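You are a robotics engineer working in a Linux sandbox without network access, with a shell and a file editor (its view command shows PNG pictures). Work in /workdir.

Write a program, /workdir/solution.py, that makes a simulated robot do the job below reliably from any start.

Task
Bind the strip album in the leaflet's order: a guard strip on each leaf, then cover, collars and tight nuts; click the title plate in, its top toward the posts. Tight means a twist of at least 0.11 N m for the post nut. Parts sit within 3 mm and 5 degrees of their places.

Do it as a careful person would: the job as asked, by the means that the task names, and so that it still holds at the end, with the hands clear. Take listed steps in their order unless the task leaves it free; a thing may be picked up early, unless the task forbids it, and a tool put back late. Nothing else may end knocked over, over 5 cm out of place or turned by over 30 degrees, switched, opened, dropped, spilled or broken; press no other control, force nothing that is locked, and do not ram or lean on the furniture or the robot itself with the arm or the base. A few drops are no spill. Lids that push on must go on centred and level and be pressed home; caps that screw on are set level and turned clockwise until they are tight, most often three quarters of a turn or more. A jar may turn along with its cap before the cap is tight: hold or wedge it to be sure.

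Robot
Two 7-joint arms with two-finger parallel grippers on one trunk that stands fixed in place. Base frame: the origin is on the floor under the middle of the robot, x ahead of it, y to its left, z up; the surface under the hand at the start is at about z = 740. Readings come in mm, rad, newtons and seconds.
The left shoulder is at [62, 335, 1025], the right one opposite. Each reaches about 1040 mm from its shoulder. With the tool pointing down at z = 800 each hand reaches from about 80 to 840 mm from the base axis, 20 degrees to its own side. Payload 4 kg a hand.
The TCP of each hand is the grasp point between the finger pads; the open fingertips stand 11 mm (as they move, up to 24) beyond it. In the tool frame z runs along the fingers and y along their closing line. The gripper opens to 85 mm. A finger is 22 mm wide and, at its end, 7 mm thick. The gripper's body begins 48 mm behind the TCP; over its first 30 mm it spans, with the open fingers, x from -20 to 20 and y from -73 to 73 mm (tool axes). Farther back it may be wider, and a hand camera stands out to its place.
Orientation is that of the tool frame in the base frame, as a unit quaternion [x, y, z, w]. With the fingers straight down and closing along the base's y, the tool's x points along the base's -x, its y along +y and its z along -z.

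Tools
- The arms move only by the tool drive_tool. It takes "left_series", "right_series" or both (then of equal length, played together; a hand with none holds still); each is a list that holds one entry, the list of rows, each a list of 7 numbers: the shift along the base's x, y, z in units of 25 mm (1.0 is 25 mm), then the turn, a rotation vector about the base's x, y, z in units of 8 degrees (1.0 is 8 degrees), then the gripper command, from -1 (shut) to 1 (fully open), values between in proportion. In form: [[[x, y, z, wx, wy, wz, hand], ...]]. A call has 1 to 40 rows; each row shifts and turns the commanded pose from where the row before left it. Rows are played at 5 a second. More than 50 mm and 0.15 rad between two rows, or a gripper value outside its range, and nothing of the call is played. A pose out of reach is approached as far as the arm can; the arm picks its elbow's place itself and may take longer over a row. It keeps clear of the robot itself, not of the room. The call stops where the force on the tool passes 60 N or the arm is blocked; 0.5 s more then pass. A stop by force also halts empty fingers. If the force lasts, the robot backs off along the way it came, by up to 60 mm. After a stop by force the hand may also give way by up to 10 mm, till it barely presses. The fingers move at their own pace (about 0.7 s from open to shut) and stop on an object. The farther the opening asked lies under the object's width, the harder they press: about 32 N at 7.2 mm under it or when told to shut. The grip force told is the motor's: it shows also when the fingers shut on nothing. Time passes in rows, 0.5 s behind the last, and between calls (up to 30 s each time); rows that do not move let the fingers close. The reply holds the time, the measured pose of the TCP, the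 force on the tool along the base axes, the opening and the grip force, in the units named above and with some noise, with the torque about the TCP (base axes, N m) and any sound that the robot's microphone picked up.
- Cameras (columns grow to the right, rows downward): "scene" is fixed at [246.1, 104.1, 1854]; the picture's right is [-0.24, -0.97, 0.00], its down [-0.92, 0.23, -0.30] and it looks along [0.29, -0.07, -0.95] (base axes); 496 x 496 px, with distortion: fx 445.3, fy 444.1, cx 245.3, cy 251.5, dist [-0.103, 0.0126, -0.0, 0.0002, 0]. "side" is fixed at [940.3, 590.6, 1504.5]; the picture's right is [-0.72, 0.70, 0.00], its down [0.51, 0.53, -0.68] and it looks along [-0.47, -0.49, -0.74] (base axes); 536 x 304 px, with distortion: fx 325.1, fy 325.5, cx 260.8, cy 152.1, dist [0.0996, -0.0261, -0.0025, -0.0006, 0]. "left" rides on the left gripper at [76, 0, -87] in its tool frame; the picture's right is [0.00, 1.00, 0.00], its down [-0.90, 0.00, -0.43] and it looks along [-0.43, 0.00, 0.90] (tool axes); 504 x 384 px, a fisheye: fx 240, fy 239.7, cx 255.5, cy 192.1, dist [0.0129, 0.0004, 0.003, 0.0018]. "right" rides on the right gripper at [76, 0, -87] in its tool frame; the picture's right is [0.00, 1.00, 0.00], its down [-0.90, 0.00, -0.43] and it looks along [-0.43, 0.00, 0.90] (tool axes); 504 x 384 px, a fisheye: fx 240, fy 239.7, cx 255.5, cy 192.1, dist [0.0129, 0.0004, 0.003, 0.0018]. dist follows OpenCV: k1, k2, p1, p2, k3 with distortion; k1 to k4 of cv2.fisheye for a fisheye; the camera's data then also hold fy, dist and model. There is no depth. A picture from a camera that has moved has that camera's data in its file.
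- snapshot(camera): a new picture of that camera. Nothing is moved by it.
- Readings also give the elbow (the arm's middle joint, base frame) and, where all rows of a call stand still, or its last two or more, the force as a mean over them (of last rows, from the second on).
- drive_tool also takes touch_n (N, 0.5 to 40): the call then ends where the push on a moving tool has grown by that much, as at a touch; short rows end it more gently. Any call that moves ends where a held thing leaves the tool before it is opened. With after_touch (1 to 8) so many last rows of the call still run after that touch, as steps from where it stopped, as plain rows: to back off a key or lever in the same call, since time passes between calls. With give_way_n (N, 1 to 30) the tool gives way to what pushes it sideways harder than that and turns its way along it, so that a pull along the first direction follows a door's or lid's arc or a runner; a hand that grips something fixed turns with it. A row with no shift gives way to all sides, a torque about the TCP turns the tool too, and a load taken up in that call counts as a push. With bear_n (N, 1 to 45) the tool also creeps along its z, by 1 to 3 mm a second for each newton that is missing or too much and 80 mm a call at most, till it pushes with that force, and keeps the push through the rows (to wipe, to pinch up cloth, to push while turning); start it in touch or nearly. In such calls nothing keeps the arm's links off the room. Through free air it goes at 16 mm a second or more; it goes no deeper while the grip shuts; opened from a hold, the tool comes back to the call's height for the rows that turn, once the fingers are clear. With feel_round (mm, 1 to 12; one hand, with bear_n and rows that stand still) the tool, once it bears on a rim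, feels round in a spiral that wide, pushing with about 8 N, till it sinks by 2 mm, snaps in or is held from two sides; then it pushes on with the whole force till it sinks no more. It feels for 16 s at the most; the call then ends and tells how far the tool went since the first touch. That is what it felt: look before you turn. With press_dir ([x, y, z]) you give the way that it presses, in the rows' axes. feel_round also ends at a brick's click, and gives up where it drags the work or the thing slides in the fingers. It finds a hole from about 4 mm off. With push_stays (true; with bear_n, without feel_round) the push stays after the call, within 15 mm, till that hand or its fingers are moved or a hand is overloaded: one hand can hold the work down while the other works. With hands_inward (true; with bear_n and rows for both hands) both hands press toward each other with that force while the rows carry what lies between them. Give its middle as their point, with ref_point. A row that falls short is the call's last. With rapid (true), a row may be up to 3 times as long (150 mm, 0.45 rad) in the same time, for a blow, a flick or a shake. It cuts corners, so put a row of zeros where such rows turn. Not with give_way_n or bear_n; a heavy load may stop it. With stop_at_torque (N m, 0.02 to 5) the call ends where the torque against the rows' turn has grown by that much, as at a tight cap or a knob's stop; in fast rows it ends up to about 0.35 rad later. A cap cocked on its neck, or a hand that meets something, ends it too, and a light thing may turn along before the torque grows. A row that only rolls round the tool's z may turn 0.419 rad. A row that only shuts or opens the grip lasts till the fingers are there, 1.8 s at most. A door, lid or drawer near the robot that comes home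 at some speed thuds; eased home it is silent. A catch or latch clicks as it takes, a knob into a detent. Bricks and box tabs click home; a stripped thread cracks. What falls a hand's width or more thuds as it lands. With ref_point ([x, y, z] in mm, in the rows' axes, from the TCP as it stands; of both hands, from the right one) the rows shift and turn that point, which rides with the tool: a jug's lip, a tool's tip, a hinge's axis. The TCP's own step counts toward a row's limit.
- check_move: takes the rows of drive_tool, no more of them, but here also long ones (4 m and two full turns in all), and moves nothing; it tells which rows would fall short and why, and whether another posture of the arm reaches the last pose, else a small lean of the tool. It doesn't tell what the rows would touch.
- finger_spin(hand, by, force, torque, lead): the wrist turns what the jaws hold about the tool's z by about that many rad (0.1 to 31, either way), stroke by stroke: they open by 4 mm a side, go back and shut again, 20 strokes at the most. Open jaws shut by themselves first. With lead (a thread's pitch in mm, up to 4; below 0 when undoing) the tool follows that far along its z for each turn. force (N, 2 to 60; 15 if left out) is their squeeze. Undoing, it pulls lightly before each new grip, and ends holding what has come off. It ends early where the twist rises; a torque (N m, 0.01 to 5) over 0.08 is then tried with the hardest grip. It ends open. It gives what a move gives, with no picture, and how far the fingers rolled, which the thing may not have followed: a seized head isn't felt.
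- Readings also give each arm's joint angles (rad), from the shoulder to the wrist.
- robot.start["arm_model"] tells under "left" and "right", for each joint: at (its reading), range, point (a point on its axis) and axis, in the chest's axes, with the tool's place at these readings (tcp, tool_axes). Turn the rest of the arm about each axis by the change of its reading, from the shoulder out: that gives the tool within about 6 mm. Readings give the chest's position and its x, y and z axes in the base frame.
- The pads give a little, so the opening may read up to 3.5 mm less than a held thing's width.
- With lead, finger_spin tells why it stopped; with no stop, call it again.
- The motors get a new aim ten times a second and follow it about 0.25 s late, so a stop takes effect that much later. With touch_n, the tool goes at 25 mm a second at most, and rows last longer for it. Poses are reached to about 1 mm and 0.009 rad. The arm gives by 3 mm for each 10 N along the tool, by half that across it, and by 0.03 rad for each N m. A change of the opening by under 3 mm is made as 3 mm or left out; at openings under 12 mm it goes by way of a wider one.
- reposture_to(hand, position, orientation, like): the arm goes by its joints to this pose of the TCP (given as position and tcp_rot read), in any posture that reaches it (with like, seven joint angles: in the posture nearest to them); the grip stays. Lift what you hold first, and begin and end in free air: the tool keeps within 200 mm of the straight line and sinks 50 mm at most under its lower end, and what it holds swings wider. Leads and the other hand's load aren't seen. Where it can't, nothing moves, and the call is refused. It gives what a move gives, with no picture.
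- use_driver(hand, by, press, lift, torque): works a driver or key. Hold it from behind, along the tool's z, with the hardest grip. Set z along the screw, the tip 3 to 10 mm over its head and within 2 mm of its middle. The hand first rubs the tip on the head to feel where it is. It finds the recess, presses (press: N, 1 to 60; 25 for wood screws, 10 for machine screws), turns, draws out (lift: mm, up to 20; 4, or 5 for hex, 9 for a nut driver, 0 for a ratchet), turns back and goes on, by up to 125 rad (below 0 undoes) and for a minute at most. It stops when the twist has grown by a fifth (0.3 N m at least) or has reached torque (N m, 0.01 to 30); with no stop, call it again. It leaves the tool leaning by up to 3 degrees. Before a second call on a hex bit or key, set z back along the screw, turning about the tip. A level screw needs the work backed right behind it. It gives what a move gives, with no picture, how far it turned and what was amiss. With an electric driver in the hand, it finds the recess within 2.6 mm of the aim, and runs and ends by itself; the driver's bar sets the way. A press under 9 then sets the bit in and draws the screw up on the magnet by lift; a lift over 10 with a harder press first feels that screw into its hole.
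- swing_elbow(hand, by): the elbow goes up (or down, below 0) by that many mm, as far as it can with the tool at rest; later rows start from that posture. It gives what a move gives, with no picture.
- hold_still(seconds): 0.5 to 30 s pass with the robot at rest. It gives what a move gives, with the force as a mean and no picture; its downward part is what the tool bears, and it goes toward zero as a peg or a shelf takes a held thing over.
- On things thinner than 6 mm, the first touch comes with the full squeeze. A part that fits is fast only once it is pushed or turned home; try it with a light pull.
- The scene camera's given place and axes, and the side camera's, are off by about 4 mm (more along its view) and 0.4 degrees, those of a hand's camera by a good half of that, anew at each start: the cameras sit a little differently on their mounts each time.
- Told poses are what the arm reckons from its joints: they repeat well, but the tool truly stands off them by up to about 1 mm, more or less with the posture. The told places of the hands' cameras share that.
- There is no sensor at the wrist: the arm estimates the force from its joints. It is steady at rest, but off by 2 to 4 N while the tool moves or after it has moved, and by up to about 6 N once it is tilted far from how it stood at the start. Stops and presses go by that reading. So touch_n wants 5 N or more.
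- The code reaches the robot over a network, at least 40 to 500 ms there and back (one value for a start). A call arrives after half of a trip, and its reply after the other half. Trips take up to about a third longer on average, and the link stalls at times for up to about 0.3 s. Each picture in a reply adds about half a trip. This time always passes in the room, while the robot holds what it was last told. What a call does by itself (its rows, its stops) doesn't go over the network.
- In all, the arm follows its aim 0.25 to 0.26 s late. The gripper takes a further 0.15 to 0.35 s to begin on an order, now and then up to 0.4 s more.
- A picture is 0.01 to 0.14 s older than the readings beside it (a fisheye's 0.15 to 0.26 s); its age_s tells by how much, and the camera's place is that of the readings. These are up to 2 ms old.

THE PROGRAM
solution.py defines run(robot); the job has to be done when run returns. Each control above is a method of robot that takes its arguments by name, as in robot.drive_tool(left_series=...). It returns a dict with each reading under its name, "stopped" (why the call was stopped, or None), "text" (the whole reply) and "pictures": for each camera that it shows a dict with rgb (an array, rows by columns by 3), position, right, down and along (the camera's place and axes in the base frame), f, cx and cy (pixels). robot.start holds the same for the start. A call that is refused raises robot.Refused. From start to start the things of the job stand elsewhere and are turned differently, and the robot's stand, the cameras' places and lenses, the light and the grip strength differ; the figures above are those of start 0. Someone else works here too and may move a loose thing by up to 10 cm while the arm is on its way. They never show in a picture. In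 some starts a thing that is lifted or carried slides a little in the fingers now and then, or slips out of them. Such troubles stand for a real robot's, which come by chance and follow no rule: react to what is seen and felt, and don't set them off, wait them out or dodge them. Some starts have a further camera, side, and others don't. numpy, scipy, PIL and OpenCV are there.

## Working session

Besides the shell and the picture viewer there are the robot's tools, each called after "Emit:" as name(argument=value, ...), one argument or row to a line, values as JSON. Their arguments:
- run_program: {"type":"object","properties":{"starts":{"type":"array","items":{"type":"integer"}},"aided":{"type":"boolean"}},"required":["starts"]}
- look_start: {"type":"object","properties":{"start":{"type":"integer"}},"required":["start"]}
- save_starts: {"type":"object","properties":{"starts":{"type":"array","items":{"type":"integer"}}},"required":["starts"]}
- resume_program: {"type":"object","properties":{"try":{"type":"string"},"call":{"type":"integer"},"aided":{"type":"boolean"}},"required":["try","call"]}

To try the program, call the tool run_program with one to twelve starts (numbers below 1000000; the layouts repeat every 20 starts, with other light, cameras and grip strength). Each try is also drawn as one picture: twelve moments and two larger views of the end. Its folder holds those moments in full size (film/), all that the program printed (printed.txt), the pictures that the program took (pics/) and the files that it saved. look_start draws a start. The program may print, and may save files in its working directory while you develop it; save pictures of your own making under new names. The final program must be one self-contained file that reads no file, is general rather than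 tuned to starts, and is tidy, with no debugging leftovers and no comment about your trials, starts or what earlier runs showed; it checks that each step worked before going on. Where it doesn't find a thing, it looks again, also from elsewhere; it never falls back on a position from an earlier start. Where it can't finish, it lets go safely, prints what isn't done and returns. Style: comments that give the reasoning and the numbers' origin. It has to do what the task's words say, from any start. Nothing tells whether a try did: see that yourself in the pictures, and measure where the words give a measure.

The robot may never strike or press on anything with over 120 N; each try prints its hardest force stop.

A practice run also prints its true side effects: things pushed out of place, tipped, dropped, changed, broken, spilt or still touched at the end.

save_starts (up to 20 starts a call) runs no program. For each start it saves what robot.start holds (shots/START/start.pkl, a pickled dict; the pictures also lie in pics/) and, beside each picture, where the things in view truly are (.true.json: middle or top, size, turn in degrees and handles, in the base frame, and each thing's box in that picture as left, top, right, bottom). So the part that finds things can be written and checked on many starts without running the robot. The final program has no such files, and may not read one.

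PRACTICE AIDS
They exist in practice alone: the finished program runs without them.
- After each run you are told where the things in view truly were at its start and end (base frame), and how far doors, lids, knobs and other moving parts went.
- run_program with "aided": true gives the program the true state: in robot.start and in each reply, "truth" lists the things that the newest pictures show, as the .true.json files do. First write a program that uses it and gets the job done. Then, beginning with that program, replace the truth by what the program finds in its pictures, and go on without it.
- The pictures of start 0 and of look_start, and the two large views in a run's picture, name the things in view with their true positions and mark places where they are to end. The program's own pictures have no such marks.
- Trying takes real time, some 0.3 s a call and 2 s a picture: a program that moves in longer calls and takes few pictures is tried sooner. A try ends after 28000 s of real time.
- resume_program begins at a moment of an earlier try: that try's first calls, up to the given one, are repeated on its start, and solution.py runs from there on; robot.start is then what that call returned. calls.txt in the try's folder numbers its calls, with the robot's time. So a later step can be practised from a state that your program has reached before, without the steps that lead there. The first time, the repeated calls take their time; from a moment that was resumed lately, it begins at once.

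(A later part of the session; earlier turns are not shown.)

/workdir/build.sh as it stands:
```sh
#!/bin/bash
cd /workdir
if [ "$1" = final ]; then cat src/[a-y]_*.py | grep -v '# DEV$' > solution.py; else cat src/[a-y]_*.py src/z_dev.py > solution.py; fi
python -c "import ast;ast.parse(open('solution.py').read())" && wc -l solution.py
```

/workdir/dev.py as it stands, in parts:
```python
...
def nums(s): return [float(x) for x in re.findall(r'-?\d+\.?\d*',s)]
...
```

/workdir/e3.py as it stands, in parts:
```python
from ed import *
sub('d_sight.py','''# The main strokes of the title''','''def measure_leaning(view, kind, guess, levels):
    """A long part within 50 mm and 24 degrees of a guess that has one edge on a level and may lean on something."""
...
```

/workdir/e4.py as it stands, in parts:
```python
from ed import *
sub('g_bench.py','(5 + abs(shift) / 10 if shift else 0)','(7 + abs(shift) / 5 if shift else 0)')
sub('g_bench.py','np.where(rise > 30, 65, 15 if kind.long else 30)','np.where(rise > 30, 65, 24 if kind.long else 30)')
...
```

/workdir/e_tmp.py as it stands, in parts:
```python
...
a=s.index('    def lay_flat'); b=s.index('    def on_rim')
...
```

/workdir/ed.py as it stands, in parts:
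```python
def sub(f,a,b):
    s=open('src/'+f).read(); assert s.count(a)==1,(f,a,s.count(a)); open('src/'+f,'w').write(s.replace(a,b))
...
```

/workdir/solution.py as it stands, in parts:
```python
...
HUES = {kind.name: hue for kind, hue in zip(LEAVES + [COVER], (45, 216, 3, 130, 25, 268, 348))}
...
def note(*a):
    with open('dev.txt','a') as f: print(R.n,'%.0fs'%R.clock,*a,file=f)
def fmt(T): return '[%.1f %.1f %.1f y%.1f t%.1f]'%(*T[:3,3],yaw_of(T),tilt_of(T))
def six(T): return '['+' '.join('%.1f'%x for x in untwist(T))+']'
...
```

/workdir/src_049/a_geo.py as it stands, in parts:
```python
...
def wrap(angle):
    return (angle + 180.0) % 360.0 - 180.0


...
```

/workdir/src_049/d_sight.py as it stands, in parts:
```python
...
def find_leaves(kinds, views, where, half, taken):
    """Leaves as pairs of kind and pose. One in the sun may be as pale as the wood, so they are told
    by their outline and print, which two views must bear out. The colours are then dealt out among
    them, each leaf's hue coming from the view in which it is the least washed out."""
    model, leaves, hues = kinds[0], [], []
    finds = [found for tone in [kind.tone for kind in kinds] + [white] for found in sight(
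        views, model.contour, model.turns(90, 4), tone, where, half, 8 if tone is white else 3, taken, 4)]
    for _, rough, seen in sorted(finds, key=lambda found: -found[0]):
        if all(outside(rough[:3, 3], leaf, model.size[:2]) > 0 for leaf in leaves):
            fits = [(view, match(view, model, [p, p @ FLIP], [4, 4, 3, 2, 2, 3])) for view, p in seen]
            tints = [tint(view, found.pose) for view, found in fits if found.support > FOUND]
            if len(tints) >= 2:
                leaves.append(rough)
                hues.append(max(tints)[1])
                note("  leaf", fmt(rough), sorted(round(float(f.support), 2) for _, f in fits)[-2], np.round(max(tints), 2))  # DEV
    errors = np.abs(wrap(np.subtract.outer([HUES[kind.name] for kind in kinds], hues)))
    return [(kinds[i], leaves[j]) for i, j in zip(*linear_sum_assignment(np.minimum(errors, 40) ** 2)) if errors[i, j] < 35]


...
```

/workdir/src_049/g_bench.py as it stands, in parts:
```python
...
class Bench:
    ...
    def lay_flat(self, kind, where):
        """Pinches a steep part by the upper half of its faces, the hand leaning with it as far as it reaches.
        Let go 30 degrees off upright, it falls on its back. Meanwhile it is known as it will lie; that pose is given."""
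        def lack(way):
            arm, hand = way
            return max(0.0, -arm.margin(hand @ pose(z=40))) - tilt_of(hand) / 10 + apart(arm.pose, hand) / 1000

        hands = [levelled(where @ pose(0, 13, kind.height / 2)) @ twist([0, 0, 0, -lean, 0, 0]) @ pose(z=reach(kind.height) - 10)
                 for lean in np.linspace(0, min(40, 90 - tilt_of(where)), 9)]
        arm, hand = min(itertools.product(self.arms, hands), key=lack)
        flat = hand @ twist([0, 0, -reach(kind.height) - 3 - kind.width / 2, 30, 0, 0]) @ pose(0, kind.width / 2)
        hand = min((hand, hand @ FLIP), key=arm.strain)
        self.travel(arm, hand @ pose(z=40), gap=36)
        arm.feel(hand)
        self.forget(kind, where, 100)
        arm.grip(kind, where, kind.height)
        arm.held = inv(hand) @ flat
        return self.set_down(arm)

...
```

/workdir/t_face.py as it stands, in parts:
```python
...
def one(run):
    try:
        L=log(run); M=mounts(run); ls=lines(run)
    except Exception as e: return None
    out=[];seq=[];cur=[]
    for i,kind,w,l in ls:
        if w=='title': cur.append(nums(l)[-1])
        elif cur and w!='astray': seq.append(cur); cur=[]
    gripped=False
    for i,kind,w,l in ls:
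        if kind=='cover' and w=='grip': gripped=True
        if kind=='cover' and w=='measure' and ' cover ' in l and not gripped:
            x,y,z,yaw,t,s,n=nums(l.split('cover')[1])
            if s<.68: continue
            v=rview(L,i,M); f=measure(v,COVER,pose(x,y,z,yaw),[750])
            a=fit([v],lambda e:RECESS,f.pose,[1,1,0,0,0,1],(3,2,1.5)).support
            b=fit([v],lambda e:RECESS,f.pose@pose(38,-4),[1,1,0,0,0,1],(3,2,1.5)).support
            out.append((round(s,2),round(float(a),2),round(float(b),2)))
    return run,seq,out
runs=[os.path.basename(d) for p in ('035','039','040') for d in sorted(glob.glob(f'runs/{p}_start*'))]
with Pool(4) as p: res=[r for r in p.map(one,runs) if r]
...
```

```bash
cd /workdir && cat > t_deal.py <<'E'
from dev import *
import glob,os,collections
H=np.array([45,216,3,130,25,268]); n=diff=0; bad=collections.Counter(); tot=0
def deal(t,new):
    sat,hue=np.array(t).T; e=np.abs(wrap(np.subtract.outer(H,hue)))
    cost=np.where(e<35,(e*sat)**2-100*sat,1000) if new else np.minimum(e,40)**2
    return {i:j for i,j in zip(*linear_sum_assignment(cost)) if e[i,j]<35}
sats=[]
for d in sorted(glob.glob('runs/0[34]*_start*/dev.txt')):
    g=collections.OrderedDict()
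    for l in open(d):
        w=l.split()
        if len(w)>3 and w[2]=='leaf' and int(w[0])<25: g.setdefault(w[0],[]).append(nums(l)[-2:])
    for t in g.values():
        if len(t)<6: continue
        n+=1; a,b=deal(t,0),deal(t,1); sats.append([t[a[0]][0],t[a[4]][0]])
        if a!=b: diff+=1; print(d,t)
        for false in ([0.32,20.3],[0.25,24],[0.4,27]):
            for miss in (0,4,None):
                u=[x if miss is None or j!=a[miss] else [0.3,175] for j,x in enumerate(t)]+[false]; tot+=1
                for new in (0,1):
                    r=deal(u,new)
                    bad[new,'wrong colour']+=any(j in a.values() and a[i]!=j for i,j in r.items())
                    bad[new,'false taken']+=miss is None and len(u)-1 in r.values()
print(n,'surveys;',diff,'differ;',tot,dict(bad),np.min(sats,0))
E
python t_deal.py
```

```text
86 surveys; 0 differ; 774 {(0, 'wrong colour'): 190, (0, 'false taken'): 60, (1, 'wrong colour'): 5, (1, 'false taken'): 1} [0.47 0.4 ]
```

```bash
cd /workdir && cat > e_tmp.py <<'E'
from ed import *
sub('d_sight.py','''    them, each leaf's hue coming from the view in which it is the least washed out."""
    model, leaves, hues = kinds[0], [], []''','''    them, each leaf's hue coming from the view in which it is the least washed out. A pale find, such as
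    the wood between two strips, has an uncertain hue and yields to a vivid one."""
    model, leaves, colours = kinds[0], [], []''')
sub('d_sight.py','hues.append(max(tints)[1])','colours.append(max(tints))')
sub('d_sight.py','''    errors = np.abs(wrap(np.subtract.outer([HUES[kind.name] for kind in kinds], hues)))
    return [(kinds[i], leaves[j]) for i, j in zip(*linear_sum_assignment(np.minimum(errors, 40) ** 2)) if errors[i, j] < 35]
''','''    saturations, hues = np.reshape(colours, (-1, 2)).T
    errors = np.abs(wrap(np.subtract.outer([HUES[kind.name] for kind in kinds], hues)))
    costs = np.where(errors < 35, (errors * saturations) ** 2 - 100 * saturations, 1000)
    return [(kinds[i], leaves[j]) for i, j in zip(*linear_sum_assignment(costs)) if errors[i, j] < 35]
''')
sub('g_bench.py','''        """Pinches a steep part by the upper half of its faces, the hand leaning with it as far as it reaches.
        Let go 30 degrees off upright, it falls on its back. Meanwhile it is known as it will lie; that pose is given."""''','''        """Pinches a steep part by the upper half of its faces, the hand leaning with it as far as its reach allows.
        Set down 30 degrees off upright, the part tips onto its back. Gives the pose in which it will then lie."""''')
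E
python e_tmp.py && ./build.sh final && python -c "
import solution as s, numpy as np
print(np.reshape([],(-1,2)).T.shape, s.linear_sum_assignment(np.zeros((3,0))))" && diff final_045.py solution.py | grep -v "^<" | cut -c1-140; grep -c "note(\|fmt(\|six(\|DEV" solution.py; awk 'length>132' solution.py
```

```text
1972 solution.py
(2, 0) (array([], dtype=int64), array([], dtype=int64))
398a399,402
> # The frame printed on a leaf's face, and the recess in the cover's.
> PRINT, RECESS = rectangle(55.3, -22.0, 3.4, 6, -1), rectangle(29.6, -19.5, 1.6, 7)
> 
> 
402,403c406,412
---
>     return np.vstack([body[body[:, 4] < 0.5], hinge[hinge[:, 4] > -0.5], PRINT] + [bore(x, y, 2, 2, eye) for x, y in POSTS])
> 
> 
> def leaf_back_edges(eye):
>     rim = rectangle(71.8, -27.8, 27.8, 6)
>     hinge = rim[:, 1] > 10.3
>     return np.vstack([outline(rim[~hinge], 6, eye), outline(rim[hinge], 2, eye)] + [bore(x, y, 6, 2, eye) for x, y in POSTS])
410a420,423
> def cover_back_edges(eye):
>     return np.vstack([outline(rectangle(74.8, -28.8, 28.8, 7), 7, eye)] + [bore(x, y, 7, 7, eye) for x, y in POSTS])
> 
> 
412,413c425
---
>     return np.vstack([cover_back_edges(eye), RECESS])
491d502
496a508,511
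> HUES = {kind.name: hue for kind, hue in zip(LEAVES + [COVER], (45, 216, 3, 130, 25, 268, 348))}
> # A part that fell on its face is a kind of its own, under the same name.
> BACKS = {kind: Kind(kind.name, kind.size, edges, kind.colour, bite=kind.bite) for kind, edges in
>          [(leaf, leaf_back_edges) for leaf in LEAVES] + [(COVER, cover_back_edges), (PLATE, plate_edges)]}
572a588,591
> def hue_error(view, kind, where):
>     return abs(wrap(tint(view, where)[1] - HUES[kind.name]))
> 
> 
576,577c595,597
---
>     them, each leaf's hue coming from the view in which it is the least washed out. A pale find, such as
>     the wood between two strips, has an uncertain hue and yields to a vivid one."""
>     model, leaves, colours = kinds[0], [], []
586,588c606,610
---
>                 colours.append(max(tints))
>     saturations, hues = np.reshape(colours, (-1, 2)).T
>     errors = np.abs(wrap(np.subtract.outer([HUES[kind.name] for kind in kinds], hues)))
>     costs = np.where(errors < 35, (errors * saturations) ** 2 - 100 * saturations, 1000)
>     return [(kinds[i], leaves[j]) for i, j in zip(*linear_sum_assignment(costs)) if errors[i, j] < 35]
700a723,727
> def shows_mark(view, mark, part):
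>     """Whether a part has some edges on top, either way round. They have a support of 0.7 or more; grain gives 0.2."""
>     return any(fit([view], lambda eye: mark, where, [1.5, 1.5, 0, 0, 0, 1]).support > 0.45 for where in (part, part @ FLIP))
> 
> 
1077c1104
---
>         return [where for other, where in self.lying if other.name == kind.name]
1080c1107
---
>         self.lying = [(k, w) for k, w in self.lying if k.name != kind.name or apart(w, where) > within]
1133c1160
---
>         taken = [(where, np.minimum(other.size, 30)) for other, where in self.lying if other.name != kind.name]
1265,1266c1292,1293
---
>         """Whether a fit is on a part's other side or on its like: on a leaf of another colour that is known to lie
>         there, or on what sits on a post with a collar. A nut there may be screwed on, and would lift the album."""
1271,1275c1298,1303
---
>         if kind in LEAVES:
>             rivals = [other for other, place in self.lying + placed[-2:] if other in LEAVES and apart(place, where) < 25]
>             return min([kind] + rivals, key=lambda leaf: hue_error(view, leaf, where)) is not kind
>         if kind in BACKS.values():
>             return hue_error(view, kind, where) > 35 or any(shows_mark(view, mark, where) for mark in (PRINT, RECESS))
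>         return kind is COVER and not shows_mark(view, RECESS, where)
1279,1280c1307,1308
---
>         only on the right level and if the part lies still. Gives the plan for the grip and the part's kind
>         and pose, or None if the part is not there. A plate without a title lies on its face."""
1308,1310c1336,1338
---
>                 lead = self.title_lead(arm, guess) if kind is PLATE else 1
>                 where = guess if lead > 0 else guess @ FLIP
>                 return (*self.plan_grip(kind, where, takers, goal), kind if abs(lead) > 0.15 else BACKS[kind], where)
1315a1344,1346
>             leaning = self.against_posts(kind, guess) if kind in LEAVES + [COVER] else None
>             if leaning is not None:
>                 guess = self.lay_flat(kind, leaning)
1317a1349,1350
>                 if not plan and kind in LEAVES + [COVER]:
>                     plan = self.approach(BACKS[kind], guess, self.arms, goal)
1327c1360
---
>         arm, (hand, width, gap), kind, where = plan
1342a1376,1405
>     def against_posts(self, kind, guess):
>         """Looks from the album's front whether a part that fell there has slid off the posts' tips and
>         stands against them, and then gives its pose. Above 35 degrees no finger gets under its low edge."""
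>         album = self.album
>         if outside(guess[:3, 3], album.pose, BOARD.size[:2]) > 20:
>             return None
>         view = self.view_of(album.pose @ pose(0, -70), CLEAR + 10)
>         found = measure_leaning(view, kind, album.pose @ twist([0, 5, album.height() + 26, 68, 0, 0]), [TABLE + album.height()])
>         steep = found.pose[2, 1] > np.sin(np.radians(35)) and outside(found.pose[:3, 3], album.pose, BOARD.size[:2]) < 0
>         return found.pose if found.support and steep else None
> 
>     def lay_flat(self, kind, where):
>         """Pinches a steep part by the upper half of its faces, the hand leaning with it as far as its reach allows.
>         Set down 30 degrees off upright, the part tips onto its back. Gives the pose in which it will then lie."""
>         def lack(way):
>             arm, hand = way
>             return max(0.0, -arm.margin(hand @ pose(z=40))) - tilt_of(hand) / 10 + apart(arm.pose, hand) / 1000
> 
>         hands = [levelled(where @ pose(0, 13, kind.height / 2)) @ twist([0, 0, 0, -lean, 0, 0]) @ pose(z=reach(kind.height) - 10)
>                  for lean in np.linspace(0, min(40, 90 - tilt_of(where)), 9)]
>         arm, hand = min(itertools.product(self.arms, hands), key=lack)
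>         flat = hand @ twist([0, 0, -reach(kind.height) - 3 - kind.width / 2, 30, 0, 0]) @ pose(0, kind.width / 2)
>         hand = min((hand, hand @ FLIP), key=arm.strain)
>         self.travel(arm, hand @ pose(z=40), gap=36)
>         arm.feel(hand)
>         self.forget(kind, where, 100)
>         arm.grip(kind, where, kind.height)
>         arm.held = inv(hand) @ flat
>         return self.set_down(arm)
> 
1402a1466,1467
>             if arm.load is not kind:
>                 arm = self.hand_over(arm, kind)
1411a1477,1507
>     def hand_over(self, giver, kind):
>         """Rights a flat part that fell on its face, and gives the arm that then has it. The hands roll till they
>         point at each other, with their bodies 40 mm above the posts, and the empty one takes the part beside
>         the other's fingers. They roll on their way in and out, which keeps the elbows up."""
>         def aside(arm):
>             return middle @ pose(0, -250 * arm.side)
> 
>         middle = pose(400, 0, 920, 180)
>         taker = empty = next(arm for arm in self.arms if arm is not giver)
>         self.travel(giver, aside(giver))
>         if kind.long:
>             giver.look_at_load()
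>         offer = middle @ twist([0, 0, 0, 90 * giver.side, 0, 0])
>         part = offer @ giver.held @ pose(z=kind.height) @ DOWN
>         along = (inv(part) @ offer)[0, 3]
>         hand = part @ pose(along - np.copysign(36 if kind.long else 25, along), 0, kind.bite + reach(kind.width))
>         hand = max((hand, hand @ FLIP), key=lambda t: t[:3, 0] @ offer[:3, 0])
>         taker.order = kind.width + 2 * OPEN
>         try:
>             giver.go(offer)
>             taker.go(hand @ pose(z=120), hand @ pose(z=30))
>             taker.go(hand, step=8)
>             taker.grip(kind, part, kind.width)
>             empty = giver
>         finally:
>             empty.load = None
>             empty.jaws(kind.width + 2 * OPEN)
>             for arm in sorted(self.arms, key=lambda arm: arm is not empty):
>                 arm.go(arm.aim @ pose(z=40), aside(arm))
>         return taker
> 
1765c1861
---
>         if kind in LEAVES and hue_error(view, kind, self.album.pose @ self.seat) > 50:
0
```

```bash
cd /workdir && sed -i "s/a=fit(\[v\],lambda e:RECESS,f.pose,\[1,1,0,0,0,1\],(3,2,1.5)).support/a=max(fit([v],lambda e:RECESS,w,[1.5,1.5,0,0,0,1]).support for w in (f.pose,f.pose@FLIP))/; s/for p in ('035','039','040')/for p in ('02?','03?','040')/" t_face.py && python t_face.py | tail -4 | cut -c1-200; ./build.sh final; cp solution.py final_050.py; cp -r src src_050; tail -9 solution.py
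```

```text
155
[0.7  0.85 0.88 0.92 0.96 0.96 0.98]
[0.12 0.73 0.77 0.87 0.95 1.   1.  ]
[0.   0.   0.   0.   0.12 0.17 0.27]
1972 solution.py

def run(robot):
    job = Job(robot)
    try:
        job.run()
        print("The album is bound, the title plate is clicked in and both nuts are tight.")
    except (Trouble, robot.Refused, ValueError, cv2.error) as trouble:
        print(f"Stopped: {trouble}. Not done: {', '.join(kind.name for kind, _ in job.todo)}.")
    job.leave()
```

```bash
cd /workdir && ls && cmp solution.py final_050.py && cat t_face.py && ls tries 2>/dev/null | tail -5
```

```text
COL.pkl
FAR.pkl
LOAD.pkl
M.npy
MT.pkl
NUT.pkl
O.npy
PL.pkl
RIM.pkl
ROUND.pkl
SURV.pkl
TAKEN.pkl
TR.pkl
all.txt
base0.py
build.sh
cr.py
dev.py
e1.py
e2.py
e3.py
e4.py
e_tmp.py
ed.py
ends.py
final_045.py
final_050.py
found.pkl
ids
last.sh
leafres.pkl
leafsets.pkl
lg.py
lib0.py
log.pkl
meas.py
mkround.py
mksurv.py
nutviews.pkl
nutviews2.pkl
par.pkl
pics
plates.pkl
plates2.pkl
probe.py
q.py
q2.py
rp.py
runs
sh.py
shots
solution.py
src
src_014
src_021
src_023
src_031
src_035
src_036
src_039
src_040
src_044
src_049
src_050
src_old
st.py
st_021_start14_127.pkl
st_021_start172_56.pkl
st_021_start17_257.pkl
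st_021_start18_91.pkl
st_023_start6_43.pkl
st_036_start61_312.pkl
st_036_start64_47.pkl
st_036_start73_640.pkl
start0
t1.py
t10.py
t11.py
t12.py
t13.py
t14.py
t15.py
t16.py
t17.py
t18.py
t19.py
t2.py
t20.py
t21.py
t22.py
t23.py
t24.py
t25.py
t26.py
t27.py
t28.py
t29.py
t3.py
t30.py
t31.py
t32.py
t33.py
t34.py
t35.py
t36.py
t4.py
t40.py
t41.py
t42.py
t43.py
t44.py
t45.py
t46.py
t5.py
t50.py
t51.py
t52.py
t53.py
t54.py
t55.py
t6.py
t7.py
t8.py
t9.py
t_a.py
t_b.py
t_c.py
t_d.py
t_deal.py
t_face.py
t_leaf.py
t_leaf2.py
t_leaf3.py
t_leaf4.py
t_leaf5.py
t_leaf6.py
t_leaf7.py
t_leaf8.py
t_lean.py
t_rim.py
t_rim2.py
t_rim3.py
t_rim4.py
t_rim5.py
v
w.sh
x.sh
x1.py
x2.py
x3.py
x4.py
x5.py
x6.py
x7.py
xd.py
xh.py
xh2.py
xn.py
xr.py
xr2.py
xw.py
from dev import *
import glob,os
from multiprocessing import Pool
QUIET[0]=True
RECESS=rectangle(29.6, -19.5, 1.6, 7)
def one(run):
    try:
        L=log(run); M=mounts(run); ls=lines(run)
    except Exception as e: return None
    out=[];seq=[];cur=[]
    for i,kind,w,l in ls:
        if w=='title': cur.append(nums(l)[-1])
        elif cur and w!='astray': seq.append(cur); cur=[]
    gripped=False
    for i,kind,w,l in ls:
        if kind=='cover' and w=='grip': gripped=True
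        if kind=='cover' and w=='measure' and ' cover ' in l and not gripped:
            x,y,z,yaw,t,s,n=nums(l.split('cover')[1])
            if s<.68: continue
            v=rview(L,i,M); f=measure(v,COVER,pose(x,y,z,yaw),[750])
            a=max(fit([v],lambda e:RECESS,w,[1.5,1.5,0,0,0,1]).support for w in (f.pose,f.pose@FLIP))
            b=fit([v],lambda e:RECESS,f.pose@pose(38,-4),[1,1,0,0,0,1],(3,2,1.5)).support
            out.append((round(s,2),round(float(a),2),round(float(b),2)))
    return run,seq,out
runs=[os.path.basename(d) for p in ('02?','03?','040') for d in sorted(glob.glob(f'runs/{p}_start*'))]
with Pool(4) as p: res=[r for r in p.map(one,runs) if r]
S=[s for r in res for s in r[1]]
print('title views',Counter(len(s) for s in S),[s for s in S if len(s)>2])
O=np.array([o for r in res for o in r[2]]); print(len(O))
for c in range(3): print(np.percentile(O[:,c],[0,3,10,50,90,97,100]).round(2))
```

```bash
cd /workdir && sed -e 's/out.append((round(s,2),round(float(a),2),round(float(b),2)))/out.append((round(s,2),round(float(a),2),round(float(b),2)));\n            if a<.6: print(run,i,l[:200],a,b)/' t_face.py > t_face2.py && python t_face2.py | cut -c1-300; grep -n "shows_mark" -A14 solution.py | sed -n 1,110p
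```

```text
038_start61 13 13 632s   measure cover [442.8 -178.5 772.7 y-113.7 t25.9] 0.89 243
 0.11666666666666667 0.0
title views Counter({1: 160, 2: 14, 4: 7, 3: 2}) [[0.04, 0.15, 0.21], [0.06, 0.16, 0.26], [-0.05, -0.0, 0.01, 0.03], [0.01, 0.0, -0.01, -0.03], [-0.02, 0.03, 0.02, 0.02], [0.01, 0.03, 0.1, 0.12], [-0.02, 0.01, 0.02, 0.0], [-0.01, 0.02, -0.15, -0.2], [-0.06, -0.05, -0.15, -0.17]]
155
[0.7  0.85 0.88 0.92 0.96 0.96 0.98]
[0.12 0.73 0.77 0.87 0.95 1.   1.  ]
[0.   0.   0.   0.   0.12 0.17 0.27]
723:def shows_mark(view, mark, part):
724-    """Whether a part has some edges on top, either way round. They have a support of 0.7 or more; grain gives 0.2."""
725-    return any(fit([view], lambda eye: mark, where, [1.5, 1.5, 0, 0, 0, 1]).support > 0.45 for where in (part, part @ FLIP))
726-
727-
728-def shows_hole(view, nut):
729-    """Whether a nut is upside down. Its hole is at least a third darker than any point of a ring
730-    around it; the sheen of its dome has no such spot."""
731-    face = cv2.GaussianBlur(view.plan(nut @ pose(z=10), (9, 9), 0.5)[0][..., :2].mean(2), (0, 0), 1.5)
732-    around = cv2.erode(face, cv2.circle(np.zeros((19, 19), np.uint8), (9, 9), 9, 1))
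733-    return (face < 0.83 * around)[12:-12, 12:-12].any()
734-
735-
736-# The main strokes of the title "COIL STRIPS" on the plate's face, as x0, y0, x1, y1.
737-TITLE = [(x, -2, x, 2) for x in (-22, -16.6, -13, -10.6, -7.7, 3.7, 7.6, 10, 12.8, 15.7)] + [
--
1302:            return hue_error(view, kind, where) > 35 or any(shows_mark(view, mark, where) for mark in (PRINT, RECESS))
1303:        return kind is COVER and not shows_mark(view, RECESS, where)
1304-
1305-    def approach(self, kind, guess, takers, goal):
1306-        """Brings a hand above a part, looking from aside and then from close above. The two looks agree
1307-        only on the right level and if the part lies still. Gives the plan for the grip and the part's kind
1308-        and pose, or None if the part is not there. A plate without a title lies on its face."""
1309-        def look_from(place, near):
1310-            self.travel(arm, place, gap)
1311-            view = arm.look()
1312-            found = measure(view, kind, near, self.levels(kind, near))
1313-            if kind.long and (found.support < FOUND or self.is_another(view, kind, found.pose)):
1314-                found = measure_leaning(view, kind, near, self.levels(kind, near))
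1315-            self.forget(kind, near)
1316-            # Glare may wipe out a third of a nut's outline.
1317-            if found.support < (0.57 if kind is NUT else FOUND) or self.is_another(view, kind, found.pose):
```

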